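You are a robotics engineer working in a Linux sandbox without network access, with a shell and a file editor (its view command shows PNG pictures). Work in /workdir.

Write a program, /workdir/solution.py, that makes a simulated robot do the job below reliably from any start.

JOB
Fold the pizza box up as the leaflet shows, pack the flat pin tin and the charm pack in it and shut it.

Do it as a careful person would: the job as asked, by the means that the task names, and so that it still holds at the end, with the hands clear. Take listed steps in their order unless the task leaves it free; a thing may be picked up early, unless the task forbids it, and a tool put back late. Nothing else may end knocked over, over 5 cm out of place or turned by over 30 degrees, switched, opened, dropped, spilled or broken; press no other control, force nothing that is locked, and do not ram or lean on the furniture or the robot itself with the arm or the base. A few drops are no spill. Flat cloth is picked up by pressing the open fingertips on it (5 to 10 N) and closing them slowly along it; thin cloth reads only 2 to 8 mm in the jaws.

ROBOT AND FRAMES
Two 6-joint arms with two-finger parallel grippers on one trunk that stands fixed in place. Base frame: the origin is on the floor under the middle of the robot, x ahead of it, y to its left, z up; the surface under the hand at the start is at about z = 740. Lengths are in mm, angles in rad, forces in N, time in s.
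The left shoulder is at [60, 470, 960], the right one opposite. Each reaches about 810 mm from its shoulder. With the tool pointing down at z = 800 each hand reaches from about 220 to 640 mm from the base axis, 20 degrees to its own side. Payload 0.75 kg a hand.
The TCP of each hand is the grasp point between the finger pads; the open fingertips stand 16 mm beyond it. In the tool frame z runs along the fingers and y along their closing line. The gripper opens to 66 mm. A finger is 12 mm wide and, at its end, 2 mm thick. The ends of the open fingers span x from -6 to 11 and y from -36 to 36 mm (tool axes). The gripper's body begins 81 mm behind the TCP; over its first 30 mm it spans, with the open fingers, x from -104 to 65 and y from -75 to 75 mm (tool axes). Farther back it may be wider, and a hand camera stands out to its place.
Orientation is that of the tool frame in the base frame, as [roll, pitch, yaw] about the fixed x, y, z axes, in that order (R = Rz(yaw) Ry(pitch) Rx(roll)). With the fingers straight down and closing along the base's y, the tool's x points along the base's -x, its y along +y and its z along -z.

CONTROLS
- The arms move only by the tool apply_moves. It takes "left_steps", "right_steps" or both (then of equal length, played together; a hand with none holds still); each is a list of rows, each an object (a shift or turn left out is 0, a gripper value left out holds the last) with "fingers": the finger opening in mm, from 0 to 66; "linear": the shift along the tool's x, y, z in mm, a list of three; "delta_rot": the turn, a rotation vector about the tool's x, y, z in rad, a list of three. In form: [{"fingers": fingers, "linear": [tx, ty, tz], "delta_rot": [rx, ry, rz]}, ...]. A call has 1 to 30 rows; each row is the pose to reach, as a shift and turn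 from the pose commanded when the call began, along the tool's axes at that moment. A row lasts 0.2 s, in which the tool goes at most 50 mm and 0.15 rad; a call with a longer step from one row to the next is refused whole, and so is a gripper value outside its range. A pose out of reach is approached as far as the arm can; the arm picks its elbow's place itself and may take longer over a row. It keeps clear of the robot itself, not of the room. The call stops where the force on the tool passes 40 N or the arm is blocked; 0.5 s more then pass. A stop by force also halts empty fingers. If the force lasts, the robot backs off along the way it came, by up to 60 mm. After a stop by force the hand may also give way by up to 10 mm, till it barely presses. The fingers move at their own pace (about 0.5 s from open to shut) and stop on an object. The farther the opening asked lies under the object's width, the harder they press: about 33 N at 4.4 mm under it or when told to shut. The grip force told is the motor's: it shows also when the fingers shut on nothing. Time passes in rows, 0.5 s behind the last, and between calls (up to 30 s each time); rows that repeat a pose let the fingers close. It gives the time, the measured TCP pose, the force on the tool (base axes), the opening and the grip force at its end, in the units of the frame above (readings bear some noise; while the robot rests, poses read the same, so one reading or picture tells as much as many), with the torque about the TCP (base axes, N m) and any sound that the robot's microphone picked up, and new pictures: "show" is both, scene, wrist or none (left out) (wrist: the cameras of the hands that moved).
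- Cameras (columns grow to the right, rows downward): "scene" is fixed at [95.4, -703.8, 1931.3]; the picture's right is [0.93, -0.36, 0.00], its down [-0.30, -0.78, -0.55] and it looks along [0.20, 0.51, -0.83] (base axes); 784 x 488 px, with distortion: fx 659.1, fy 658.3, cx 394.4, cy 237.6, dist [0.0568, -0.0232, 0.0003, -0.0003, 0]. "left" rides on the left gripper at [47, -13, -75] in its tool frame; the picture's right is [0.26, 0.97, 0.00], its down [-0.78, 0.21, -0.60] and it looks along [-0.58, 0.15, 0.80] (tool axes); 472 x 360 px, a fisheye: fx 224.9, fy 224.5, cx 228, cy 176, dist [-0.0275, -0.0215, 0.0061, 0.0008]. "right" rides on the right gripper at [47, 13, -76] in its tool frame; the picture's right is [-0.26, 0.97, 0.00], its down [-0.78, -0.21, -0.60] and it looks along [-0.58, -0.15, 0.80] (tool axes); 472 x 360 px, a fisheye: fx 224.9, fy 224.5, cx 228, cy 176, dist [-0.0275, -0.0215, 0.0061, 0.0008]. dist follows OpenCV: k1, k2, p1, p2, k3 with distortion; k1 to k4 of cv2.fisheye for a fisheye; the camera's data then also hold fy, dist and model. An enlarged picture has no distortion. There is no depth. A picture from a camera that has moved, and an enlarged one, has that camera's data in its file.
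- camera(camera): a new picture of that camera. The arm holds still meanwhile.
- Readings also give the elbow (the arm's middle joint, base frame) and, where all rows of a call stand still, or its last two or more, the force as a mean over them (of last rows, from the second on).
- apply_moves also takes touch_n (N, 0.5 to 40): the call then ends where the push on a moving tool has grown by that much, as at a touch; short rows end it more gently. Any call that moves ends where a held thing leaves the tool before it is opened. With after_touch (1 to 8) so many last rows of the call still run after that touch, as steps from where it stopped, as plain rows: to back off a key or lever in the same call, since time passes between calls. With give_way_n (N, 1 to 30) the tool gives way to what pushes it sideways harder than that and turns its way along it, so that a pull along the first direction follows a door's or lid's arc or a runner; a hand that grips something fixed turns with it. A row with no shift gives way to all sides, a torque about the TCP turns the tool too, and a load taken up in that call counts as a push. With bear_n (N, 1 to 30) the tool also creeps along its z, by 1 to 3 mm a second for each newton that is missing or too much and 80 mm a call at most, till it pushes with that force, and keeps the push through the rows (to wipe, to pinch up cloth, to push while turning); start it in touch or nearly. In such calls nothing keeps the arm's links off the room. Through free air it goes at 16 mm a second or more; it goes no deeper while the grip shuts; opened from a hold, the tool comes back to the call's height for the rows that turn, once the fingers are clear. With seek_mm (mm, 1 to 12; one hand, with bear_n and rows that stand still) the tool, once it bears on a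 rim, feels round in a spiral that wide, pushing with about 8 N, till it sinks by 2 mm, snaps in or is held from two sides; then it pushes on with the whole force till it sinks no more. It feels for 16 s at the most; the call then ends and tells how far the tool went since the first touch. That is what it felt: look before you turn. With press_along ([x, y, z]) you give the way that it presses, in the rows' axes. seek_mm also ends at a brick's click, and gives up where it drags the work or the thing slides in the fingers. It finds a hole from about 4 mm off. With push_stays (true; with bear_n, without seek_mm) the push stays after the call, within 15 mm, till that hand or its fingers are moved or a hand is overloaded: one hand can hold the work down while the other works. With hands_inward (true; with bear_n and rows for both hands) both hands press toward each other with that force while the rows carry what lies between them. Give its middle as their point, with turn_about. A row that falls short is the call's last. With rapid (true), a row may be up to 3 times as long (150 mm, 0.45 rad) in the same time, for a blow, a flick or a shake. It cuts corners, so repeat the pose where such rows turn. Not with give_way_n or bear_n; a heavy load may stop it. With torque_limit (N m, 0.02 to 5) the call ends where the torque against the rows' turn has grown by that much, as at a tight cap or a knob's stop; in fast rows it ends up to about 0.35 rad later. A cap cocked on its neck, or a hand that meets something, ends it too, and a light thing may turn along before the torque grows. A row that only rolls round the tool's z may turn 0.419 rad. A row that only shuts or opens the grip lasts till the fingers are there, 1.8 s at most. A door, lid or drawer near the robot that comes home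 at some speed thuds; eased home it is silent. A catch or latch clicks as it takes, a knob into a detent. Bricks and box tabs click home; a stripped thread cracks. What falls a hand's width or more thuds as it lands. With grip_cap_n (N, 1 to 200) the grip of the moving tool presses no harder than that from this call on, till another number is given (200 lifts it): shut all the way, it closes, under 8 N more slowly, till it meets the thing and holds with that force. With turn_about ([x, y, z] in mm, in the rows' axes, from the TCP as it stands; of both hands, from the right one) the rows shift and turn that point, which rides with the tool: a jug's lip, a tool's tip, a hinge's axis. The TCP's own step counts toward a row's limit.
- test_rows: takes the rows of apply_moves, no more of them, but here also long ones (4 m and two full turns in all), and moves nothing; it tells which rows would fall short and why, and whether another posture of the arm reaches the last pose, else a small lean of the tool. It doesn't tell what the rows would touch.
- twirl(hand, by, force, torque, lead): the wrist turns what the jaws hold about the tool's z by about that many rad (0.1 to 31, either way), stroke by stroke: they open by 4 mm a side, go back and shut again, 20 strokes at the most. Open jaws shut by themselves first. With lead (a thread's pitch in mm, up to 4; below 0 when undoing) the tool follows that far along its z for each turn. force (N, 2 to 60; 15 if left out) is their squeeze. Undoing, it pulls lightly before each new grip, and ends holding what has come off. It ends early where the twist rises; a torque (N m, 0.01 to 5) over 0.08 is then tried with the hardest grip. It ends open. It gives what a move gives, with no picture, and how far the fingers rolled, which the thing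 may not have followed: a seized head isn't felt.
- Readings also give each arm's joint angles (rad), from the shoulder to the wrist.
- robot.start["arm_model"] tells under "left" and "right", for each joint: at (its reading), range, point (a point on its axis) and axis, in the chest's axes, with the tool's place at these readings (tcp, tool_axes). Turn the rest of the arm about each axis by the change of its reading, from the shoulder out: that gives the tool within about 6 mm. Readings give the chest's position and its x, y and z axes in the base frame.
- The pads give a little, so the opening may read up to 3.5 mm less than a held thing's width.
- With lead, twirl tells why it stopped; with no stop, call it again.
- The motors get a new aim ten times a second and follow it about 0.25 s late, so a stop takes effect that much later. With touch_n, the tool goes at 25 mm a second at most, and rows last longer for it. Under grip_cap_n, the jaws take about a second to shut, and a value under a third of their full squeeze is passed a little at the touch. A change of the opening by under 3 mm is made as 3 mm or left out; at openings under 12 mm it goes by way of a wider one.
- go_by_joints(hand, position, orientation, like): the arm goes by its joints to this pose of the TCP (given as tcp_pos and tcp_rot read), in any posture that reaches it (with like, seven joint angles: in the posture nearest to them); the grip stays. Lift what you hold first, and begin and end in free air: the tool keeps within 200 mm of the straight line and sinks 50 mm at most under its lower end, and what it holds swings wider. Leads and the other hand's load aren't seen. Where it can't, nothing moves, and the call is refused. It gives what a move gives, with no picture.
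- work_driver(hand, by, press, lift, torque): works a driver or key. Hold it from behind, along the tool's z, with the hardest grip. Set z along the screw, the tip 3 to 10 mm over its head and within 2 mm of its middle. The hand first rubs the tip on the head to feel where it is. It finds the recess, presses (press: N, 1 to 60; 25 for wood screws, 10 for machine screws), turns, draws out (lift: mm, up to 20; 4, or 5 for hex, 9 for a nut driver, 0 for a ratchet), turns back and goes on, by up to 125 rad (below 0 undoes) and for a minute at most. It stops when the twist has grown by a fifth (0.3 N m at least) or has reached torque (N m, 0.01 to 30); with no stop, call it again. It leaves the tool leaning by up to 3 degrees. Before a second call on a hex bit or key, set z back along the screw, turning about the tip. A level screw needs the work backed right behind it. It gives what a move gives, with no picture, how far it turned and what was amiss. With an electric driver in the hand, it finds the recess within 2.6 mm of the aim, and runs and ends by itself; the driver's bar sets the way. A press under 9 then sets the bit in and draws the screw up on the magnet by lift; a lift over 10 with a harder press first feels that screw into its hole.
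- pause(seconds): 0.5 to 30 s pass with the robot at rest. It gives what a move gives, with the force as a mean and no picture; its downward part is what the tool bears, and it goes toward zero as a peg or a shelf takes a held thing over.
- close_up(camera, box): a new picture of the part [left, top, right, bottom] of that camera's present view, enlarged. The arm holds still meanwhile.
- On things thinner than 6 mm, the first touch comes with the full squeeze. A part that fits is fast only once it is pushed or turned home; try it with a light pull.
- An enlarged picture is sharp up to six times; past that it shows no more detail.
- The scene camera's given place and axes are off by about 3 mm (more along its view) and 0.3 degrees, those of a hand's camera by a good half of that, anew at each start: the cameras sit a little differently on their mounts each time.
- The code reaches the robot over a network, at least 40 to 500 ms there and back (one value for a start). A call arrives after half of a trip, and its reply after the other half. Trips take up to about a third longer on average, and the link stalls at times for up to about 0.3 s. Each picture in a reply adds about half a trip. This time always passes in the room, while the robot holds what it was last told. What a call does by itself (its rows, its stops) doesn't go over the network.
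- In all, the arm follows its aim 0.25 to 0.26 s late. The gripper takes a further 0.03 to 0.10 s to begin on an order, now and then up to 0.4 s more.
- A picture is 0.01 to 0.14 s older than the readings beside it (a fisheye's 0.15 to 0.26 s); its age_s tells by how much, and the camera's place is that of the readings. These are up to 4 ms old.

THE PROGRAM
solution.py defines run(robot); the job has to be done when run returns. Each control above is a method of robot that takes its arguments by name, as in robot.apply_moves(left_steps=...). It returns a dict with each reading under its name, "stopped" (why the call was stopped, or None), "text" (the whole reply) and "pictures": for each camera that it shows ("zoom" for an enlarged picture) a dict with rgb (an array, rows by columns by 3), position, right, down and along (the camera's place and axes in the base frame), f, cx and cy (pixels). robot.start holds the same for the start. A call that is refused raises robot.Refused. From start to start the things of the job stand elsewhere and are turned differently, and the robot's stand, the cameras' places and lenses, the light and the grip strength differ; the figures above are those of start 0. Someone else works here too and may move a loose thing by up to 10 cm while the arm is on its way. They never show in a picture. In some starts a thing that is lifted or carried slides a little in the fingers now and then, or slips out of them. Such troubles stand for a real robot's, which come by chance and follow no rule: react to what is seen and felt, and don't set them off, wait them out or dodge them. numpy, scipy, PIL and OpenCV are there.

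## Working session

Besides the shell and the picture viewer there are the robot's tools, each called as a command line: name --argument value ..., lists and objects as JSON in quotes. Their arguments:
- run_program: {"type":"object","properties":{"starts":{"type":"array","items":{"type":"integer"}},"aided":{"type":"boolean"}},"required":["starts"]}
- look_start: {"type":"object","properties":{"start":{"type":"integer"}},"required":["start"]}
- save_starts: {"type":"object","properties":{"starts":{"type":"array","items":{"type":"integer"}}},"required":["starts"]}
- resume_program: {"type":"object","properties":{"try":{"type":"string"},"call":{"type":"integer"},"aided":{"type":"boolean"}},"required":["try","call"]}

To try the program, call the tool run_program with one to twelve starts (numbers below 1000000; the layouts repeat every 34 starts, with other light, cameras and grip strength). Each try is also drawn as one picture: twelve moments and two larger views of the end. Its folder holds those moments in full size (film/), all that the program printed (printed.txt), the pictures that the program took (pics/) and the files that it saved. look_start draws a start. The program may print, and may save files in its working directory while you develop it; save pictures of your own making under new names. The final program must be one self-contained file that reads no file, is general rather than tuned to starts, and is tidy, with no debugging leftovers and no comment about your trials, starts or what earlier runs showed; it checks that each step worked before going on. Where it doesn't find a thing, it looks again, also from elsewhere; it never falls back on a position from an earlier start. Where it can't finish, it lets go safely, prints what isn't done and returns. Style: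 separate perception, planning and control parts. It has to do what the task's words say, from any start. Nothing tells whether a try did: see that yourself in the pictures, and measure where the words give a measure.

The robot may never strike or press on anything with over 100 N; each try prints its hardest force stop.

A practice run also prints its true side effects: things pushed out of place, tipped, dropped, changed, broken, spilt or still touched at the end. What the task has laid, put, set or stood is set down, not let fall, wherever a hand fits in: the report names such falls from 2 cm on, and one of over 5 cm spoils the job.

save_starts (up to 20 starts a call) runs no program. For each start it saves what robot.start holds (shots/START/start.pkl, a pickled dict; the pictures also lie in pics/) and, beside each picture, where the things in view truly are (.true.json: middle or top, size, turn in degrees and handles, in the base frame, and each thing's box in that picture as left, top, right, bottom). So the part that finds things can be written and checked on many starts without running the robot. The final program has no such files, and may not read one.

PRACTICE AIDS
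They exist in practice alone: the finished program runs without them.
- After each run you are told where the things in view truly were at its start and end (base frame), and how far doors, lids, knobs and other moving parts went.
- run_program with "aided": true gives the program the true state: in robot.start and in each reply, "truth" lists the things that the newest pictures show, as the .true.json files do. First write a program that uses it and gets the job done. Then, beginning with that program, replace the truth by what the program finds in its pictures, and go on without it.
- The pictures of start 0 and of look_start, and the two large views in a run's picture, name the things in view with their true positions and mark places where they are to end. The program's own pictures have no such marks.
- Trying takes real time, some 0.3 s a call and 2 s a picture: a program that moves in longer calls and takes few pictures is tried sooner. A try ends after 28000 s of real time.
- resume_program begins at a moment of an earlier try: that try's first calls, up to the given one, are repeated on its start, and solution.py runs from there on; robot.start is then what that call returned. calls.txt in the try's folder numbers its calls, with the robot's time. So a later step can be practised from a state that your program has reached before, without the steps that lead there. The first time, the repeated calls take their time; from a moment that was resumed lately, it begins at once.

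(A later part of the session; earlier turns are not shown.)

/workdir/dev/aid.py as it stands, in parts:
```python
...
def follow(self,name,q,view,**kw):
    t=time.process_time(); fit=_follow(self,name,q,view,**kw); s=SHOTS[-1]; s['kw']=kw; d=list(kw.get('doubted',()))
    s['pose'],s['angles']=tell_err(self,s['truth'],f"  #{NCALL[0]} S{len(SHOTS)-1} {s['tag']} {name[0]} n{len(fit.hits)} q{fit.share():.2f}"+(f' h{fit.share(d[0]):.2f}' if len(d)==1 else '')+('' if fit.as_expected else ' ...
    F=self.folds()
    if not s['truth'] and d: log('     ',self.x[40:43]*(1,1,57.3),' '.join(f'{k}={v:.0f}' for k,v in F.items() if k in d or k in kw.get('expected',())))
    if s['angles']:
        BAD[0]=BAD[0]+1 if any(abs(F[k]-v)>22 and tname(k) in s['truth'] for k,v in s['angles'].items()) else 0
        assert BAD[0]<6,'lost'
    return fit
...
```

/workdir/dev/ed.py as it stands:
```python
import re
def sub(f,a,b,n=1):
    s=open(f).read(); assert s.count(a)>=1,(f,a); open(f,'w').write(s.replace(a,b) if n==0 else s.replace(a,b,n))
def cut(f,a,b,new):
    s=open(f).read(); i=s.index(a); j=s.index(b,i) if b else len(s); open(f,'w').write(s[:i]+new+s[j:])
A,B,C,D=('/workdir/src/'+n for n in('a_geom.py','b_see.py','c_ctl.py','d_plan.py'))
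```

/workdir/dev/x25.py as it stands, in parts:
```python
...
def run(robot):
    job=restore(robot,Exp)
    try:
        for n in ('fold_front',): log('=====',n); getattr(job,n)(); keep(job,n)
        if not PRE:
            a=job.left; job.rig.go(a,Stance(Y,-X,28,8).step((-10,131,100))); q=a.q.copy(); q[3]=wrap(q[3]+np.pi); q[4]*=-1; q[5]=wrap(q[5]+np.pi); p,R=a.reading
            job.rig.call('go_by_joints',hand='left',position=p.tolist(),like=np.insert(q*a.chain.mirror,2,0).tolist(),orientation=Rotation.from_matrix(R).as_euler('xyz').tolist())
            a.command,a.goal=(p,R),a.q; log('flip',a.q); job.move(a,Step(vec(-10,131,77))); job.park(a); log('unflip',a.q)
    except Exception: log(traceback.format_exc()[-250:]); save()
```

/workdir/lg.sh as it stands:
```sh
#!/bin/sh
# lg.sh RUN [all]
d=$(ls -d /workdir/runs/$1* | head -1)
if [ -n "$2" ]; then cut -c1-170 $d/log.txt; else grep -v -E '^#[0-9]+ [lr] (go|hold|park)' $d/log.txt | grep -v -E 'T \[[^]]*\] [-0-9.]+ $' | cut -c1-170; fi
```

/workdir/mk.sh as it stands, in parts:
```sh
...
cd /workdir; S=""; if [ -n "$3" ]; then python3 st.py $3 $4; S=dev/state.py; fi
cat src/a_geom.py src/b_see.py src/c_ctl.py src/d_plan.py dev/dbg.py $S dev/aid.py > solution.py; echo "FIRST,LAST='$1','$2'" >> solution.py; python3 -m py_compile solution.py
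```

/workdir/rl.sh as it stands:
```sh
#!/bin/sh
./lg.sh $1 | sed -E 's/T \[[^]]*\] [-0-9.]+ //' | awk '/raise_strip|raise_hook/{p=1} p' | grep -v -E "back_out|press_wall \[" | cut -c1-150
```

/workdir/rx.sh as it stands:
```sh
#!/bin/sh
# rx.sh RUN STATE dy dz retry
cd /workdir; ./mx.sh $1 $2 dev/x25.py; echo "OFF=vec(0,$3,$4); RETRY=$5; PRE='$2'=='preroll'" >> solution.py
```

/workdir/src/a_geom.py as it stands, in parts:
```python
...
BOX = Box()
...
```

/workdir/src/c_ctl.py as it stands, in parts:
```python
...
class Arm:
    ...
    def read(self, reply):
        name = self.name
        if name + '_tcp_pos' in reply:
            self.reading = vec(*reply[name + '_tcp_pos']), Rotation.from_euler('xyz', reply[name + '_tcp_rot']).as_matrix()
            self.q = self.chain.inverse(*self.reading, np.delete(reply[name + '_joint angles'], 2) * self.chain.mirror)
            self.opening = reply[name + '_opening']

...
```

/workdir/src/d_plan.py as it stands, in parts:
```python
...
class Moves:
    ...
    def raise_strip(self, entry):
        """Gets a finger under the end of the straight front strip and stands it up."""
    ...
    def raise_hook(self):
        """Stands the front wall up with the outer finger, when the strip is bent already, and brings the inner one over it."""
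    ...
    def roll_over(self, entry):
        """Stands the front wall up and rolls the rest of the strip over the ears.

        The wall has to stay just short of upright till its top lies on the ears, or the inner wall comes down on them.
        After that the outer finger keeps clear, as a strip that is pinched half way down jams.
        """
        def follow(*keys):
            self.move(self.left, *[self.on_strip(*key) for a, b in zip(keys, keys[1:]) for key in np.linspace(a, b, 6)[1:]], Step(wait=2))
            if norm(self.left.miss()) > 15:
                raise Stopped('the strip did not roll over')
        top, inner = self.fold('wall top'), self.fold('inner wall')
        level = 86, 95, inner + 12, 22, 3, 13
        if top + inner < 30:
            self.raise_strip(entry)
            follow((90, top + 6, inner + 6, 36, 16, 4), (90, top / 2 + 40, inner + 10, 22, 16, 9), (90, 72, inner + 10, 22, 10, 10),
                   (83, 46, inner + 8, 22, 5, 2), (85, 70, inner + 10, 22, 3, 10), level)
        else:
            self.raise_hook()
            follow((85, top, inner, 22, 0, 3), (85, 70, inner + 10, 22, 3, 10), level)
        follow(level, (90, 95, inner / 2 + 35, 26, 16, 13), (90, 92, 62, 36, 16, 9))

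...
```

```bash
cd /workdir && ./rl.sh 111 | grep -v -E "sweep|hold" | cut -c1-130; grep state runs/111*/log.txt; tail -8 runs/111*/log.txt | cut -c1-150
```

```text
  #211 S13 raise_strip l n245 q0.70 E [-0.1 -0.5  0.2] 
#213 l raise_strip [-10.  93.  93.] err [ 1.3  2.2 -0.1] F [-7. 11.  4.] o 22.0
      [87.9, 7.3, 6.4, 89.1, 89.2, 80.5, 81.8]
#217 l follow [-10.  70.  59.] err [ 0.9 -0.5  3.8] F [-8. 12. 12.] o 45.3
      [92.3, 57.5, 13.6, 105.5, 105.0, 81.4, 81.6]
#221 l follow [-10.  85.  73.] err [-0.2  2.  -1.3] F [ 11. -10.  -5.] o 26.0
      [85.1, 42.0, 4.3, 88.6, 88.6, 81.6, 81.9]
#225 l follow [-10.  75.  62.] err [0.4 0.2 1.7] F [-4.  6. 10.] o 35.6
      [91.5, 54.9, 9.3, 99.2, 99.2, 82.1, 82.1]
#229 l follow [-10.  72.  48.] err [0.2 1.1 7.5] F [-7. 13. 15.] o 35.6
      [91.3, 51.9, 39.7, 98.1, 98.1, 83.0, 83.0]
#233 l follow [-10.  69.  35.] err [-0.3 -0.6  2.1] F [-4. 10.  7.] o 45.6
      [87.4, 55.3, 79.9, 89.2, 89.3, 85.5, 85.5]
#237 l follow [-10.  72.  19.] err [-1.7 -3.6  2.3] F [-1. -0.  8.] o 42.8
      [88.1, 56.5, 91.8, 89.4, 89.4, 86.3, 86.3]
PRINT Trying again to fold the front wall and latch it: test
  #246 S14 take_stock l n358 q0.74 h0.80 ALT E [ 0.3  1.1 -0.2] front wall=51(-7) wall top=30(+24) inner wall=49(-34)
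  #248 S15 take_stock r n512 q0.78 h0.74 E [ 0.6  2.2 -0.1] front wall=51(-7) wall top=30(+29) inner wall=49(-27)
ld.follow_box(arm.name, arm.q, self.picture(arm), **doubts)
           ~~~~~~~~~~~~~~~~~~~~~^^^^^^^^^^^^^^^^^^^^^^^^^^^^^^^^^^^^^^^^^^^^^^
  File "solution.py", line 1754, in follow
    assert BAD[0]<6,'lost'
           ^^^^^^^^
AssertionError: lost

== state preroll at call 208 clock 334.2
  #263 S19 sweep l n343 q0.70 T [ 399. -101.] 0.3 E [-0.7 -0.3 -0.1] wall top=30(+28) inner wall=49(-27)
ld.follow_box(arm.name, arm.q, self.picture(arm), **doubts)
           ~~~~~~~~~~~~~~~~~~~~~^^^^^^^^^^^^^^^^^^^^^^^^^^^^^^^^^^^^^^^^^^^^^^
  File "solution.py", line 1754, in follow
    assert BAD[0]<6,'lost'
           ^^^^^^^^
AssertionError: lost
```

```bash
cd /workdir && python3 - <<'EOF'
exec(open('dev/ed.py').read())
cut(D,"        level = 86, 95","        follow(level, (90, 95","""        landing, level = (85, 70, inner + 8, 15, 2, 13), (86, 95, inner + 10, 15, 2, 17)
        if top + inner < 30:
            self.raise_strip(entry)
            follow((90, top + 6, inner + 6, 36, 16, 4), (90, top / 2 + 40, inner + 10, 22, 16, 9), (90, 72, inner + 10, 20, 10, 10),
                   (83, 46, inner + 6, 20, 5, 2), landing, level)
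        else:
            self.raise_hook()
            follow((85, top, inner, 18, 0, 3), landing, level)
""")
sub('dev/aid.py',"for k,v in s['angles'].items()) else 0","for k,v in s['angles'].items() if k not in BOX.STRIP[1:]) else 0")
sub('dev/x25.py',"        if not PRE:\n            a=","        if FLIP:\n            a=")
sub('rx.sh',"RETRY=$5;","RETRY=$5; FLIP=${6:-0};")
EOF
./rx.sh 111_start15 preroll 0 0 0 1
```

```text
111_start15 call 208
```

resume_program --try "111_start15" --call 208 --aided true

```text
start 15: the program ran to its end; ended at 950 s after 452 calls; force stops 0; side effects: none; picture: runs/112_start15/film.png
truly, at the start (base frame, mm): pizza box middle [390.0, -90.0, 741.0], turned 180.0 degrees; flat pin tin middle [503.0, 258.0, 756.0], turned 107.0 degrees; pizza box inside top [390.0, -92.0, 743.0], turned 180.0 degrees; charm pack middle [415.0, 224.0, 756.0], turned 116.0 degrees; pizza box right side middle [274.0, -90.0, 741.0], turned to 0.0 degrees (shut 90.0, open 0.0); pizza box right front ear middle [274.0, 32.0, 741.0], turned to -0.0 degrees (shut 90.0, open 0.0); pizza box right back ear middle [274.0, -211.0, 741.0], turned to 0.0 degrees (shut 90.0, open 0.0); pizza box front wall middle [390.0, 31.0, 741.0], turned to -0.0 degrees (shut 90.0, open 0.0); pizza box wall top middle [390.0, 59.0, 741.0], turned to -0.0 degrees (shut 90.0, open 0.0); pizza box back wall middle [390.0, -212.0, 741.0], turned to -0.0 degrees (shut 90.0, open 0.0); pizza box inner wall middle [390.0, 86.0, 741.0], turned to 0.0 degrees (shut 90.0, open 0.0); pizza box left side middle [506.0, -90.0, 741.0], turned to 0.0 degrees (shut 90.0, open 0.0); pizza box left front ear middle [506.0, 32.0, 741.0], turned to -0.0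 degrees (shut 90.0, open 0.0); pizza box right lid wing middle [284.0, -331.0, 741.0], turned to 0.0 degrees (shut 90.0, open 0.0); pizza box left back ear middle [506.0, -211.0, 741.0], turned to 0.0 degrees (shut 90.0, open 0.0); pizza box lid middle [390.0, -328.0, 741.0], turned to 0.0 degrees (shut 90.0, open 0.0)
truly, at the end (base frame, mm): pizza box middle [402.0, -106.0, 741.0], turned -179.0 degrees; flat pin tin middle [503.0, 258.0, 756.0], turned 107.0 degrees; pizza box inside top [402.0, -107.0, 743.0], turned -179.0 degrees; charm pack middle [415.0, 224.0, 756.0], turned 116.0 degrees; pizza box lid middle [406.0, -343.0, 742.0], turned to -1.7 degrees (shut 90.0, open 0.0); pizza box lid flap middle [408.0, -454.0, 742.0], turned to 1.0 degrees (shut 90.0, open 0.0); pizza box wall top middle [399.0, 21.0, 784.0], turned to 31.1 degrees (shut 90.0, open 0.0); pizza box right lid wing middle [300.0, -348.0, 742.0], turned to 1.1 degrees (shut 90.0, open 0.0); pizza box inner wall middle [400.0, -1.0, 796.0], turned to 74.3 degrees (shut 90.0, open 0.0); pizza box left lid wing middle [513.0, -344.0, 742.0], turned to 0.8 degrees (shut 90.0, open 0.0); notions board middle [459.0, 241.0, 744.0], turned 111.0 degrees; pizza box front wall middle [399.0, 6.0, 761.0], turned to 52.3 degrees (shut 90.0, open 0.0); pizza box right front ear middle [333.0, -11.0, 770.0], turned to 84.0 degrees (shut 90.0, open 0.0); pizza box back wall middle [404.0, -227.0, 742.0], turned to 1.3 degrees (shut 90.0, open 0.0); pizza box right back ear middle [336.0, -203.0, 770.0], turned to 84.0 degrees (shut 90.0, open 0.0); pizza box left back ear middle [471.0, -200.0, 770.0], turned to 84.6 degrees (shut 90.0, open 0.0)
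truly, parts that move: pizza box right side turns from 90 (shut) to 0 (open) degrees: 0 at the start, 0 to 92 on the way, 81.6 at the end; pizza box right front ear turns from 90 (shut) to 0 (open) degrees: -0 at the start, -0 to 105.5 on the way, 84 at the end; pizza box right back ear turns from 90 (shut) to 0 (open) degrees: 0 at the start, 0 to 85.3 on the way, 84 at the end; pizza box front wall turns from 90 (shut) to 0 (open) degrees: -0 at the start, -0 to 92.5 on the way, 52.3 at the end; pizza box wall top turns from 90 (shut) to 0 (open) degrees: -0 at the start, -0 to 58.9 on the way, 31.1 at the end; pizza box back wall turns from 90 (shut) to 0 (open) degrees: -0 at the start, -0 to 1.8 on the way, 1.3 at the end; pizza box inner wall turns from 90 (shut) to 0 (open) degrees: 0 at the start, 0 to 127.8 on the way, 74.3 at the end; pizza box left side turns from 90 (shut) to 0 (open) degrees: 0 at the start, 0 to 92 on the way, 81.9 at the end
```

```bash
cd /workdir && ./rl.sh 112 | grep -v -E "sweep|hold" | cut -c1-130 | head -40; tail -6 runs/112*/log.txt | cut -c1-150
```

```text
  #243 S8 raise_strip l n240 q0.70 E [-0.1 -0.9  0.2] 
#245 l raise_strip [-10.  93.  93.] err [ 1.3 -0.3  0.9] F [-8. 11.  4.] o 22.0
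      [89.1, 7.4, 6.5, 89.4, 89.4, 80.6, 81.8]
#249 l follow [-10.  72.  58.] err [ 1.6 -2.6  4.9] F [-8. 11. 10.] o 42.8
      [92.5, 57.0, 12.9, 105.5, 106.5, 81.2, 81.3]
#253 l follow [-10.  87.  72.] err [-0.4  1.2 -1.8] F [ 7. -7. -5.] o 23.9
      [86.7, 39.6, 4.1, 89.5, 89.4, 81.6, 81.7]
#257 l follow [-10.  82.  60.] err [ 1.1 -1.6  2. ] F [-7. 10. 11.] o 24.2
      [91.6, 53.5, 7.2, 99.4, 99.5, 81.7, 81.7]
#261 l follow [-10.  79.  50.] err [ 1.5 -0.7  6.5] F [-10.  17.  22.] o 27.3
      [91.4, 49.6, 40.5, 98.3, 98.4, 82.5, 82.5]
#265 l follow [-10.  69.  35.] err [ 3.6 -1.3  7.8] F [-5. 10. 11.] o 45.3
      [90.7, 49.9, 72.5, 98.3, 93.9, 84.7, 84.7]
#269 l follow [-10.  72.  19.] err [-2.  -5.5  2.5] F [ 1. -4.  7.] o 42.8
      [88.1, 54.7, 91.5, 89.4, 89.4, 86.1, 86.1]
#274 l latch [-10.  98.  17.] err [-3.9 -0.5 -4.8] F [  6. -17.  -4.] o 33.2
#275 l latch [-10.  98.  17.] err [-3.6 -0.3 -5.6] F [  6. -17.  -4.] o 32.9
#276 l latch [-10.  98.  17.] err [-4.6  1.5 -7.7] F [  7. -18.  -6.] o 36.3
#278 l latch [-10. 131.  77.] err [0.9 0.3 1.7] F [ 2. -2. -7.] o 66.0
  #281 S9 latch l n396 q0.70 h0.72 ALT E [ 0.4  1.8 -0.1] side-=75(+2) front wall=52(-7) wall top=22(+18) inner wall=68(-30)
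  #284 S10 latch l n372 q0.75 h0.82 ALT E [0.1 1.  0.4] front wall=52(-6) wall top=22(+33) inner wall=68(-52)
  #324 S20 raise_hook l n172 q0.57 E [ 0.6  6.6 -0.2] front ear+=88(+6) front wall=41(+8) wall top=28(+27) inner wall=69(-55)
#325 l raise_hook [-10. 101.  40.] err [-1.2 -1.4  0.3] F [ 10. -11.  -7.] o 42.5
      [78.5, 27.7, 69.3, 87.1, 88.3, 80.7, 81.9]
#329 l follow [-10.  81.  57.] err [-1.7 -1.  -0.4] F [ 1. -1. 13.] o 26.0
      [80.0, 30.0, 76.8, 87.6, 88.1, 82.0, 82.1]
#333 l follow [-10.  79.  46.] err [-1.9 -1.  -3.5] F [-3.  3.  7.] o 27.0
      [87.7, 40.1, 108.2, 89.4, 89.4, 88.0, 88.0]
#337 l follow [-10.  71.  33.] err [-3.1  0.1 -2.5] F [-6. 12.  6.] o 43.1
      [88.1, 43.6, 108.9, 89.4, 89.4, 88.3, 88.3]
#341 l follow [-10.  72.  19.] err [-2.5 -1.8 -2. ] F [ 1. -4.  6.] o 43.1
      [89.0, 45.9, 114.0, 89.4, 89.4, 88.3, 88.3]
#346 l latch [-10.  98.  17.] err [-3.4  3.7 -9.9] F [  7. -16.  -7.] o 35.3
#347 l latch [-10.  98.  17.] err [-3.  -9.4 12. ] F [  4. -15.   6.] o 5.9
#349 l latch [-10. 131.  77.] err [ 1.3  0.5 -0.3] F [ 1. -2. -8.] o 66.0
  #352 S21 latch l n375 q0.72 h0.83 ALT E [3.6 5.  0.3] side-=78(+2) front wall=46(-3) wall top=27(+28) inner wall=54(-39)
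  #355 S22 latch l n402 q0.76 h0.88 ALT E [2.7 4.3 0.3] wall top=27(+27) inner wall=54(-39)
  #359 S23 take_wall r n243 q0.72 E [ 0.7  1.3 -0.1] front ear+=88(+6) wall top=27(+33) inner wall=54(-32)
#360 r take_wall [-97. -30.  26.] err [ 0.4  1.8 -0.6] F [3. 2. 6.] o 1.9
#361 r tow [-61. -31. 117.] err [ 2.1 -0.2 -0.1] F [-2.  0. -8.] o 36.0
attr(job,n)(); keep(job,n)
                                              ~~~~~~~~~~~~~~^^
  File "solution.py", line 1605, in fold_front
    raise Unfinished('fold the front wall and latch it')
<run_path>.Unfinished: fold the front wall and latch it
```

```bash
cd /workdir && wc -l src/*.py && cat src/d_plan.py | sed -n 1,420p
```

```text
  183 src/a_geom.py
  474 src/b_see.py
  216 src/c_ctl.py
  797 src/d_plan.py
 1670 total


# ======================================================================== planning

class Unfinished(Exception):
    """A step of the job could not be done."""


class Stance:
    """A way to hold a hand. The jaws close along `outward`, and the hand leans (degrees) `toward` its camera's side.

    edge: the place on the finger's end that does the work, along the tool's x.
    """

    def __init__(self, outward, toward, lean, edge=10.):
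        self.outward, self.toward, self.lean, self.edge = outward, toward, rad(lean), edge

    def step(self, at, tilt=0., opening=66., finger=1, **more):
        """Puts the end of the outer pad (1), the inner one (-1) or their middle (0) at a place; tilts the top outward."""
        c, s = np.cos(rad(tilt)), np.sin(rad(tilt))
        R = frame(-(self.outward * s + Z * c) * np.cos(self.lean) - self.toward * np.sin(self.lean), self.outward * c - Z * s)
        flip = np.sign(R[:, 0] @ self.toward)
        point = vec(self.edge, finger * flip * opening / 2, FINGER_END)
        return Step(np.asarray(at, float), R * (flip, flip, 1), point=point, **{'fingers': opening, **more})


class Crease:
    """A crease that lies on the table, at one place along it, and the width of the card beyond it (or inward of it)."""
    WIDTHS = {'side': 49.5, 'wing': 40.7, 'front wall': 103.6, 'lid': 223.2}

    def __init__(self, name, along, inward=False):
        self.name, self.out, self.width = name, BOX.out[name], self.WIDTHS[name.rstrip('+-')]
        self.origin = BOX.pivot[name] + np.abs(np.cross(self.out, Z)) * along
        if inward:
            self.out, self.width = -self.out, self.width + 2 * self.origin @ self.out

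    def radial(self, fold):
        return self.out * np.cos(rad(fold)) + Z * np.sin(rad(fold))

    def normal(self, fold):
        return self.radial(fold + 90)

    def at(self, fold, inset=0., height=0.):
        """A point of the folded card, inset from its edge and above its outer face."""
        return self.origin + (self.width - inset) * self.radial(fold) + (height - BOX.THICK / 2) * self.normal(fold)


def sided(name, s):
    return name + ('+' if s > 0 else '-')


def rest_after(fold):
    """The angle to which a crease springs back from a fold."""
    return max(.6 * (fold - 12), min(fold, 10))


def first_in_reach(arm, plans):
    """The first of these plans, each some lists of steps, that the arm reaches."""
    for plan in plans:
        if arm.reaches(sum(plan, [])):
            return plan
    raise Stopped('no posture reaches the place')


class Moves:
    """The single manoeuvres. Most come to a place above their work, look there, work, withdraw and look again."""
    NO_PUSH = np.zeros(3)
    BEFORE, BEHIND = Stance(Y, -X, 3, 7), Stance(-Y, -X, 3, 7)
    LOOKOUTS = [(430, 290), (330, 220), (490, 200), (520, 400), (330, 430), (400, 120), (300, 60)]

    def __init__(self, robot):
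        self.world = World()
        self.rig = Rig(robot, self.world)
        self.left, self.right = self.rig.arms
        self.move, self.things = self.rig.move, {}

    def picture(self, arm):
        view = self.rig.picture(arm.name)
        self.world.hide_fingers(arm.name, view, arm.opening)
        return view

    def look(self, arm, **doubts):
        """Follows the box with a hand's camera, and gives the fit."""
        self.world.loosen_box(1, .4)
        self.world.loosen_folds(.7)
        return self.world.follow_box(arm.name, arm.q, self.picture(arm), **doubts)

    def stand_back(self, arm, x=0., back=25., height=135.):
        """Takes a hand to where its camera has a wide view of the work."""
        y = np.clip(arm.aim()[0][1] + back * arm.toward[1], -330, 270)
        self.rig.go(arm, Stance(X, arm.toward, 12).step((x, y, height), finger=0))

    def review(self, arm, expected, spread=4.):
        """Looks at what a manoeuvre has done, and again from elsewhere if the first of the expected folds is not confirmed."""
        world, holder, made, looks = self.world, self.other(arm), list(expected)[:1], []
        world.loosen_box(*((2, 2, holder.aim()[0]) if holder.push.any() else (3, 1.2)))
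        world.loosen_folds(1.3)
        before = world.state()
        for place in (None, (-45, 30, 150), (35, 30, 175)):
            if place:
                world.restore(before)
                self.stand_back(arm, *place)
            fit = self.look(arm, expected=expected, spread=spread, doubted=made)
            if fit.confirms(*made) and (fit.as_expected or place):
                return
            looks.append((fit.share() + fit.share(*made), fit.share(), world.state()))
        _, share, state = max(looks, key=lambda look: look[0])
        world.restore(state)
        if share < Fit.GOOD - .05:
            raise Stopped('the box does not look as it should')

    def searches(self):
        """Seeks the box all over the table with one camera after the other, and tells each time whether it was seen."""
        for aside in (False, True):
            if aside:
                self.look_out(self.right, 420, -420)
            for arm in (None, self.right, self.left):
                view = self.picture(arm) if arm else self.rig.picture('scene')
                pose = self.world.camera(arm.name, arm.q) if arm else (view.position, view.axes)
                place = find_box(view, pose, self.world.folds(), self.world.box()[0])
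                if place is not None:
                    self.world.set_box(place, (15, 3) if arm else (7, 1.5))
                yield place is not None

    def look_out(self, arm, x, y):
        """Takes a hand high over a place of the base frame."""
        self.rig.go(arm, Stance(X, arm.toward, 0).step(self.world.into_box(vec(x, y, TABLE + 200), np.eye(3))[0], finger=0))

    def spot(self):
        """Notes and gives the things that the left hand's camera sees."""
        seen = find_things(self.picture(self.left), self.world.camera('left', self.left.q))
        self.things.update(seen)
        return seen

    def find(self, *things, from_here=True):
        """Looks for things from where the left hand is, and then from one lookout after the other."""
        for place in [None] * from_here + self.LOOKOUTS:
            if place:
                self.look_out(self.left, *place)
            seen = self.spot()
            things = [thing for thing in things if thing not in seen]
            if not things:
                return
        raise Unfinished(f'find the {things[0].name}')

    def fold(self, name):
        return self.world.folds()[name]

    def other(self, arm):
        return self.right if arm is self.left else self.left

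    def approach(self, arm, step):
        other = self.other(arm)
        if not other.push.any() and norm(other.aim()[0] - step.at) < 220:
            self.park(other)
        self.rig.go(arm, step)
        if 0 < self.look(arm).share() < Fit.CHANCE and not other.push.any():
            raise Stopped('the box is not where it was')

    def feel(self, arm, height):
        self.world.feel(arm.name, arm.q, arm.point, TABLE + height)

    def lid_is_up(self):
        return self.fold('back wall') + self.fold('lid') > 29

    def park(self, arm):
        y = 270 if arm is self.left else -395 if self.lid_is_up() or arm.aim()[0][1] < -350 else -270
        step = Stance(X, arm.toward, 15).step((-20, y, 150), finger=0)
        if norm(arm.aim()[0] - step.at) > 30:
            self.rig.go(arm, step)
        if arm.lost:
            self.rig.sync(arm)

    def back_out(self, arm):
        """Opens a hand a little and, if it is in under the lid, draws it out."""
        self.move(arm, Step(push=self.NO_PUSH, fingers=min(66, arm.opening + 8), wait=2))
        at, R = arm.aim()
        if arm is self.right and R[1, 2] > .3 and abs(R[0, 0]) > .8:
            self.move(arm, Step(at + vec(0, -25, 6), pace=8), Step(vec(at[0], min(at[1] - 25, -385), at[2] + 15), pace=20))

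    def hold(self, arm, x, y, lean=35., force=26., opening=66.):
        """Holds the card down with both fingertips."""
        def plan(more):
            step = Stance(X, arm.toward, lean + more).step((x, y, BOX.THICK), 0, opening, 0, pace=4)
            return [step.moved(75 * Z)], [step.moved(10 * Z, 20), step, Step(push=-force * Z)]
        if arm.push.any() and norm(arm.aim()[0][:2] - (x, y)) < 10:
            return
        above, down = first_in_reach(arm, map(plan, (0, 5, 10, 15)))
        self.approach(arm, *above)
        self.move(arm, *down)
        self.feel(arm, BOX.THICK)

    def release(self, arm, expected):
        """Lifts the hand that has held the card, and looks with it."""
        self.move(arm, Step(push=self.NO_PUSH), Step(arm.aim()[0] + 25 * Z, pace=5), Step(arm.aim()[0] + 90 * Z, pace=25))
        self.review(arm, expected, 1.5)

    def drag(self, x, y):
        """Slides the flat blank under the fingertips, so that its middle comes to this place of the base frame."""
        arm = self.right
        [[step]] = first_in_reach(arm, ([[Stance(X, -Y, 0, 5).step((0, at, BOX.THICK), finger=0, pace=4)]] for at in (-62, -200)))
        self.park(self.left)
        self.approach(arm, step.moved(75 * Z))
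        at, R = self.world.into_box(vec(x, y, TABLE) + step.at, step.R)
        self.move(arm, step.moved(10 * Z, 20), step, Step(push=-15 * Z))
        self.feel(arm, BOX.THICK)
        self.move(arm, Step(push=-15 * Z + 6 * unit(at - step.at)), Step(at, R, pace=10, wait=1), Step(push=self.NO_PUSH),
                  Step(at + 15 * Z, pace=8), Step(at + 110 * Z))
        self.world.set_box(vec(x, y, rotvec(self.world.box()[1])[2]), (7, 1.5))
        self.review(arm, {})

    def on_wall(self, arm, wall, lean):
        """The step that puts the jaws round a standing side wall."""
        return Stance(wall.out, arm.toward, lean, 5).step(wall.at(self.fold(wall.name), 24, 1.5), 5, 36, 0, pace=8)

    def take_wall(self, arm, wall, lean):
        self.approach(arm, self.on_wall(arm, wall, lean).moved(80 * Z))
        step = self.on_wall(arm, wall, lean)
        self.move(arm, step.moved(35 * Z, 15), step, Step(fingers=0, wait=4), grip_cap_n=200)
        if not 1.2 < arm.opening < 6:
            raise Stopped('the jaws missed the card')
        return step

    def tow(self, x, y):
        """Leads the box by a standing side wall, till it lies straight with its middle at this place of the base frame."""
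        def arrival(step):
            return Step(*self.world.into_box(vec(x, y, TABLE + 1) + step.at, step.R), pace=10, wait=1)
        ways = [(arm, Crease(side, 30 * arm.toward[1]), lean) for arm in self.rig.arms[::1 if self.lid_is_up() else -1]
                for side in ('side-', 'side+') if self.fold(side) > 60 for lean in (20, 35, 5, 50)]
        ways = [way for way in ways if way[0].reaches([self.on_wall(*way), arrival(self.on_wall(*way))])]
        if not ways:
            raise Stopped('no posture reaches the box')
        arm = ways[0][0]
        self.park(self.other(arm))
        end = arrival(self.take_wall(*ways[0]))
        self.move(arm, end, Step(fingers=36, wait=3), Step(end.at + 35 * Z, pace=15), Step(end.at + 90 * Z))
        self.world.set_box(vec(x, y, 0), (5, 2))
        self.stand_back(arm)
        self.review(arm, {})

    def lift_edge(self, arm, crease, toward, top, grip):
        """Presses a pad against the edge of card that lies flat, and lifts it by friction. The other hand holds."""
        holder, rest = self.other(arm), rest_after(top) - crease.width / 20
        held = holder.push

        def plan(lean):
            def step(fold, inset, force=0., **more):
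                push = force * (250 / crease.width * crease.normal(fold) - grip * crease.radial(fold))
                return Stance(crease.out, toward, lean).step(crease.at(fold, inset, .3), max(7 - .8 * fold, -6), 50,
                                                             **{'push': push, 'pace': 8, **more})
            down = [step(0, -4).moved(70 * Z), step(0, -4).moved(10 * Z, 15), step(0, -4, pace=4), Step(push=-3 * Z)]
            bite = [step(0, 0, push=-3 * Z - 6 * crease.out), step(0, 1, push=-3 * Z - grip * crease.out, wait=2)]
            up = [step(a, 1, 1) for a in top * np.linspace(0, 1, 24) ** 2]
            back = [step(a, 1, .6, pace=15) for a in np.linspace(top, rest, 8)] + [step(rest, -10), step(rest, -25).moved(60 * Z, 15)]
            return down, bite, up, back
        self.approach(arm, first_in_reach(arm, map(plan, range(8, 50, 8)))[0][0])
        down, bite, up, back = first_in_reach(arm, map(plan, range(8, 50, 8)))
        self.move(arm, *down[1:], grip_cap_n=200)
        self.feel(arm, .3)
        self.rig.play({arm: bite, holder: [Step(push=held + .45 * grip * crease.out)]})
        self.move(arm, *up)
        kept = arm.miss() @ crease.radial(top) > -4
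        self.rig.play({arm: back, holder: [Step(push=held)]})
        return kept

    def tip_base(self, wall, lean, crease, top=48.):
        """Takes a standing wall by its faces and tips the base up about the crease of a panel that is held down."""
        arm, upright = self.right, self.take_wall(self.right, wall, lean)

        def step(fold):
            R = turn(np.cross(Z, BOX.out[crease]) * rad(fold))
            return Step(BOX.pivot[crease] + R @ (upright.at - BOX.pivot[crease]), R @ upright.R, pace=14)
        self.move(arm, *map(step, np.r_[np.linspace(0, top, 13), top, np.linspace(top, 3, 12)]))
        self.move(arm, Step(fingers=36, wait=3), step(3).moved(70 * Z, 15))

    def sweep(self, arm, crease, target, most=28., beyond=0.):
        """Pushes a panel that stands off the table over to an angle, with a pad on its outer face."""
        def plan(tilt0, lean):
            start, stance = self.fold(crease.name), Stance(crease.out, arm.toward if crease.out[0] else -X, lean)
            below = min(12, crease.at(start)[2] - 1.5 - max(0, 3 - tilt0))

            def step(fold, off=0., force=1., **more):
                tilt = np.interp(fold, (45, 90), (tilt0, 0))
                if fold < 90 - tilt:
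                    at = crease.at(fold) - np.interp(fold, (start + 20, start + 50), (below, 12)) * crease.radial(90 - tilt)
                else:
                    at = crease.at(fold, np.interp(fold, (100, 135), (12, 7)))
                push = crease.normal(max(fold, 72)) * force * np.interp(fold, (20, 60, 90, 135, 165), (8, 6, 7, 11, 16))
                return stance.step(at + off, tilt, push=push, **more)
            come = [step(start, 12 * crease.out + 70 * Z, 0), step(start, 9 * crease.out + 6 * Z, 0, pace=15),
                    step(start, 5 * crease.out, 0, pace=5)]
            over = [step(a, pace=7) for a in np.linspace(start, target, int(abs(target - start) / 7) + 2)] + [Step(wait=1)]
            back = [step(a, force=0, pace=10) for a in np.linspace(target, 78, int((target - 78) / 10) + 2)]
            return come, over, back + [back[-1].moved(8 * crease.out + 65 * Z, 20)]

        def best():
            return first_in_reach(arm, (plan(*p) for p in ((13, 15), (13, 20), (10, 25), (5, 30), (0, 30), (0, 38), (0, 45), (0, 52))))
        self.approach(arm, best()[0][0])
        come, over, back = best()
        self.move(arm, *come, *over)
        self.rig.insist(arm, most, beyond)
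        self.move(arm, *back)
        self.stand_back(arm)
        splayed = {ear: -12 for ear, side in BOX.parent.items() if side == crease.name and self.fold(ear) < 10}
        self.review(arm, {crease.name: max(rest_after(target + beyond), min(target - 5, 86)), **splayed})

    def turn_ear(self, arm, s, end, target=167.):
        """Turns an ear of a raised side in, well past its place, with a finger that stands upright behind it."""
        side, ear = sided('side', s), sided('front ear' if end > 0 else 'back ear', s)

        def plan(lean, tilt0):
            start, stance = self.fold(ear), Stance(s * X, end * Y, lean, 0)

            def step(fold, wall=82., **more):
                at = BOX.place(ear, vec(s * 104, end * 131.5, 0), {side: wall, ear: fold})[0]
                at = np.maximum(at - s * X * np.interp(fold, (85, 100), (0, 2.4)), (-np.inf, -np.inf, 13))
                return stance.step(at, np.interp(fold, (50, 100, 150), (tilt0, 0, -12)), np.interp(fold, (95, 125), (66, 0)), **more)
            over = [step(start - 28, pace=15)] + [step(a, pace=8) for a in np.linspace(start - 15, target, 20)] + [Step(wait=1)]
            back = [step(a, 77, pace=12) for a in np.linspace(target, rest_after(target) - 15, 8)]
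            return [over[0].moved(70 * Z + s * 22 * X)], over, back + [back[-1].moved(80 * Z + end * 30 * Y, 20)]

        def best():
            return first_in_reach(arm, (plan(*p) for p in ((30, 16), (24, 16), (18, 16), (30, 10), (35, 6), (40, 3), (45, 0), (52, 0))))
        self.approach(arm, best()[0][0])
        _, over, back = best()
        self.move(arm, *over, grip_cap_n=25)
        if norm(arm.miss()) > 12:
            raise Stopped('the finger did not get round with the ear')
        self.move(arm, *back)
        self.stand_back(arm, back=0)
        self.review(arm, {ear: 87, side: 74})

    def on_strip(self, wall, top, inner, lever, clear=16., force=0., entry=-10., pace=7.):
        """The step that puts the inner fingertip under the end of the front strip or, once that is steep, on its outer face.

        lever: its distance from the last crease; clear: the room between the front wall and the outer finger.
        """
        slope, folds = wall + top + inner, dict(zip(BOX.STRIP, (wall, top, inner)))
        x = np.interp(slope, (30, 75), (entry, -10))
        at, R = BOX.place('inner wall', vec(x, 152.5 + lever if slope > 77 else 200, -1.2), folds)
        at += vec(0, 1.2, 0) if slope > 77 else vec(0, -1.3, -11)
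        at[2] = max(at[2], 4)
        outer = BOX.place('front wall', vec(0, 130 if slope > 120 else 149, 0), folds)[0]
        span = max(outer[1] + np.interp(slope, (85, 105), (2, clear)) - at[1], 0)
        tilt = np.clip(deg(np.arctan2(at[2] - 34, span)), 0, 33) if slope > 120 else 35
        way = R @ Z + Y * np.interp(slope, (110, 140), (0, .5))
        way[1] = min(way[1], 0)
        return Stance(Y, -X, 28 - .57 * tilt, 8).step(at, tilt, min(span / np.cos(rad(tilt)), 66), -1, push=force * way, pace=pace)

    def raise_strip(self, entry):
        """Gets a finger under the end of the straight front strip and stands it up."""
        def first():
            return self.on_strip(*map(self.fold, BOX.STRIP), 36, entry=entry)
        self.approach(self.left, first().moved(20 * Y + 60 * Z))
        wall, top, inner = map(self.fold, BOX.STRIP)
        self.move(self.left, first().moved(14 * Y, 15), first().moved(5 * Y, 10),
                  *[self.on_strip(a, top + 6, inner + 6, 36, entry=entry, pace=8) for a in np.linspace(wall, 90, 18)], grip_cap_n=200)

    def raise_hook(self):
        """Stands the front wall up with the outer finger, when the strip is bent already, and brings the inner one over it."""
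        crease = Crease('front wall', -10)

        def step(fold, opening=66.):
            return self.BEFORE.step(crease.at(fold, crease.width - 39), 36, opening, push=4 * crease.normal(fold), pace=6)
        self.approach(self.left, step(self.fold('front wall')).moved(35 * Y + 60 * Z))
        wall = self.fold('front wall')
        self.move(self.left, step(wall).moved(24 * Y, 15), step(wall).moved(6 * Y, 10), *map(step, np.linspace(wall, 85, 8)),
                  *[step(85, opening) for opening in np.linspace(62, 42, 6)], grip_cap_n=200)

    def roll_over(self, entry):
        """Stands the front wall up and rolls the rest of the strip over the ears.

        The wall has to stay just short of upright till its top lies on the ears, or the inner wall comes down on them.
        After that the outer finger keeps clear, as a strip that is pinched half way down jams.
        """
        def follow(*keys):
            self.move(self.left, *[self.on_strip(*key) for a, b in zip(keys, keys[1:]) for key in np.linspace(a, b, 6)[1:]], Step(wait=2))
            if norm(self.left.miss()) > 15:
                raise Stopped('the strip did not roll over')
        top, inner = self.fold('wall top'), self.fold('inner wall')
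        landing, level = (85, 70, inner + 8, 15, 2, 13), (86, 95, inner + 10, 15, 2, 17)
        if top + inner < 30:
            self.raise_strip(entry)
            follow((90, top + 6, inner + 6, 36, 16, 4), (90, top / 2 + 40, inner + 10, 22, 16, 9), (90, 72, inner + 10, 20, 10, 10),
                   (83, 46, inner + 6, 20, 5, 2), landing, level)
        else:
            self.raise_hook()
            follow((85, top, inner, 18, 0, 3), landing, level)
        follow(level, (90, 95, inner / 2 + 35, 26, 16, 13), (90, 92, 62, 36, 16, 9))

    def latch(self):
        """Squeezes the rolled wall low down till its tabs are over their slots, and rocks the grip to work them in."""
        arm = self.left

        def step(tilt, thickness=10., **more):
            at = vec(-10, 98, 51) - 34 * vec(0, np.sin(rad(tilt)), np.cos(rad(tilt)))
            return Stance(Y, -X, 28 - .7 * tilt, 8).step(at, tilt, thickness - 34 * np.sin(rad(tilt)), pace=6, **more)
        self.park(self.right)
        for _ in range(3):
            self.move(arm, step(-15, 27), Step(fingers=0, wait=4), step(0, fingers=0, push=-4 * Z, wait=1), grip_cap_n=200)
            if arm.opening < 10.5:
                break
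        self.move(arm, step(-20, fingers=0, push=-14 * Z, wait=2), Step(fingers=30, push=self.NO_PUSH, wait=2),
                  step(0, 66).moved(33 * Y, 8), step(0, 66).moved(33 * Y + 60 * Z, 15))
        self.park(arm)
        self.review(arm, {'front wall': 90, 'wall top': 78, 'inner wall': 101, 'side+': 89, 'side-': 89}, 1.5)

    def press_wall(self, x):
        """Presses the latched front wall home with the back of a finger, laid across it."""
        arm, step = self.left, self.BEFORE.step((x, 78, 52.5), 55, 0, pace=3)
        self.approach(arm, step.moved(60 * Z))
        self.move(arm, step.moved(8 * Z, 10), step, Step(push=-25 * Z, wait=2))
        self.move(arm, Step(push=self.NO_PUSH), step.moved(15 * Z, 8), step.moved(70 * Z))
        self.review(arm, {'front wall': 90, 'wall top': 90, 'inner wall': 90}, 1.)

    def twist(self, name, point, heading, closing, lower_lid):
        """Takes a panel on the rim of the lifted lid by its faces and turns it up about its crease."""
        arm, target = self.right, 118.

        def step(fold, level=1., out=0., **more):
```

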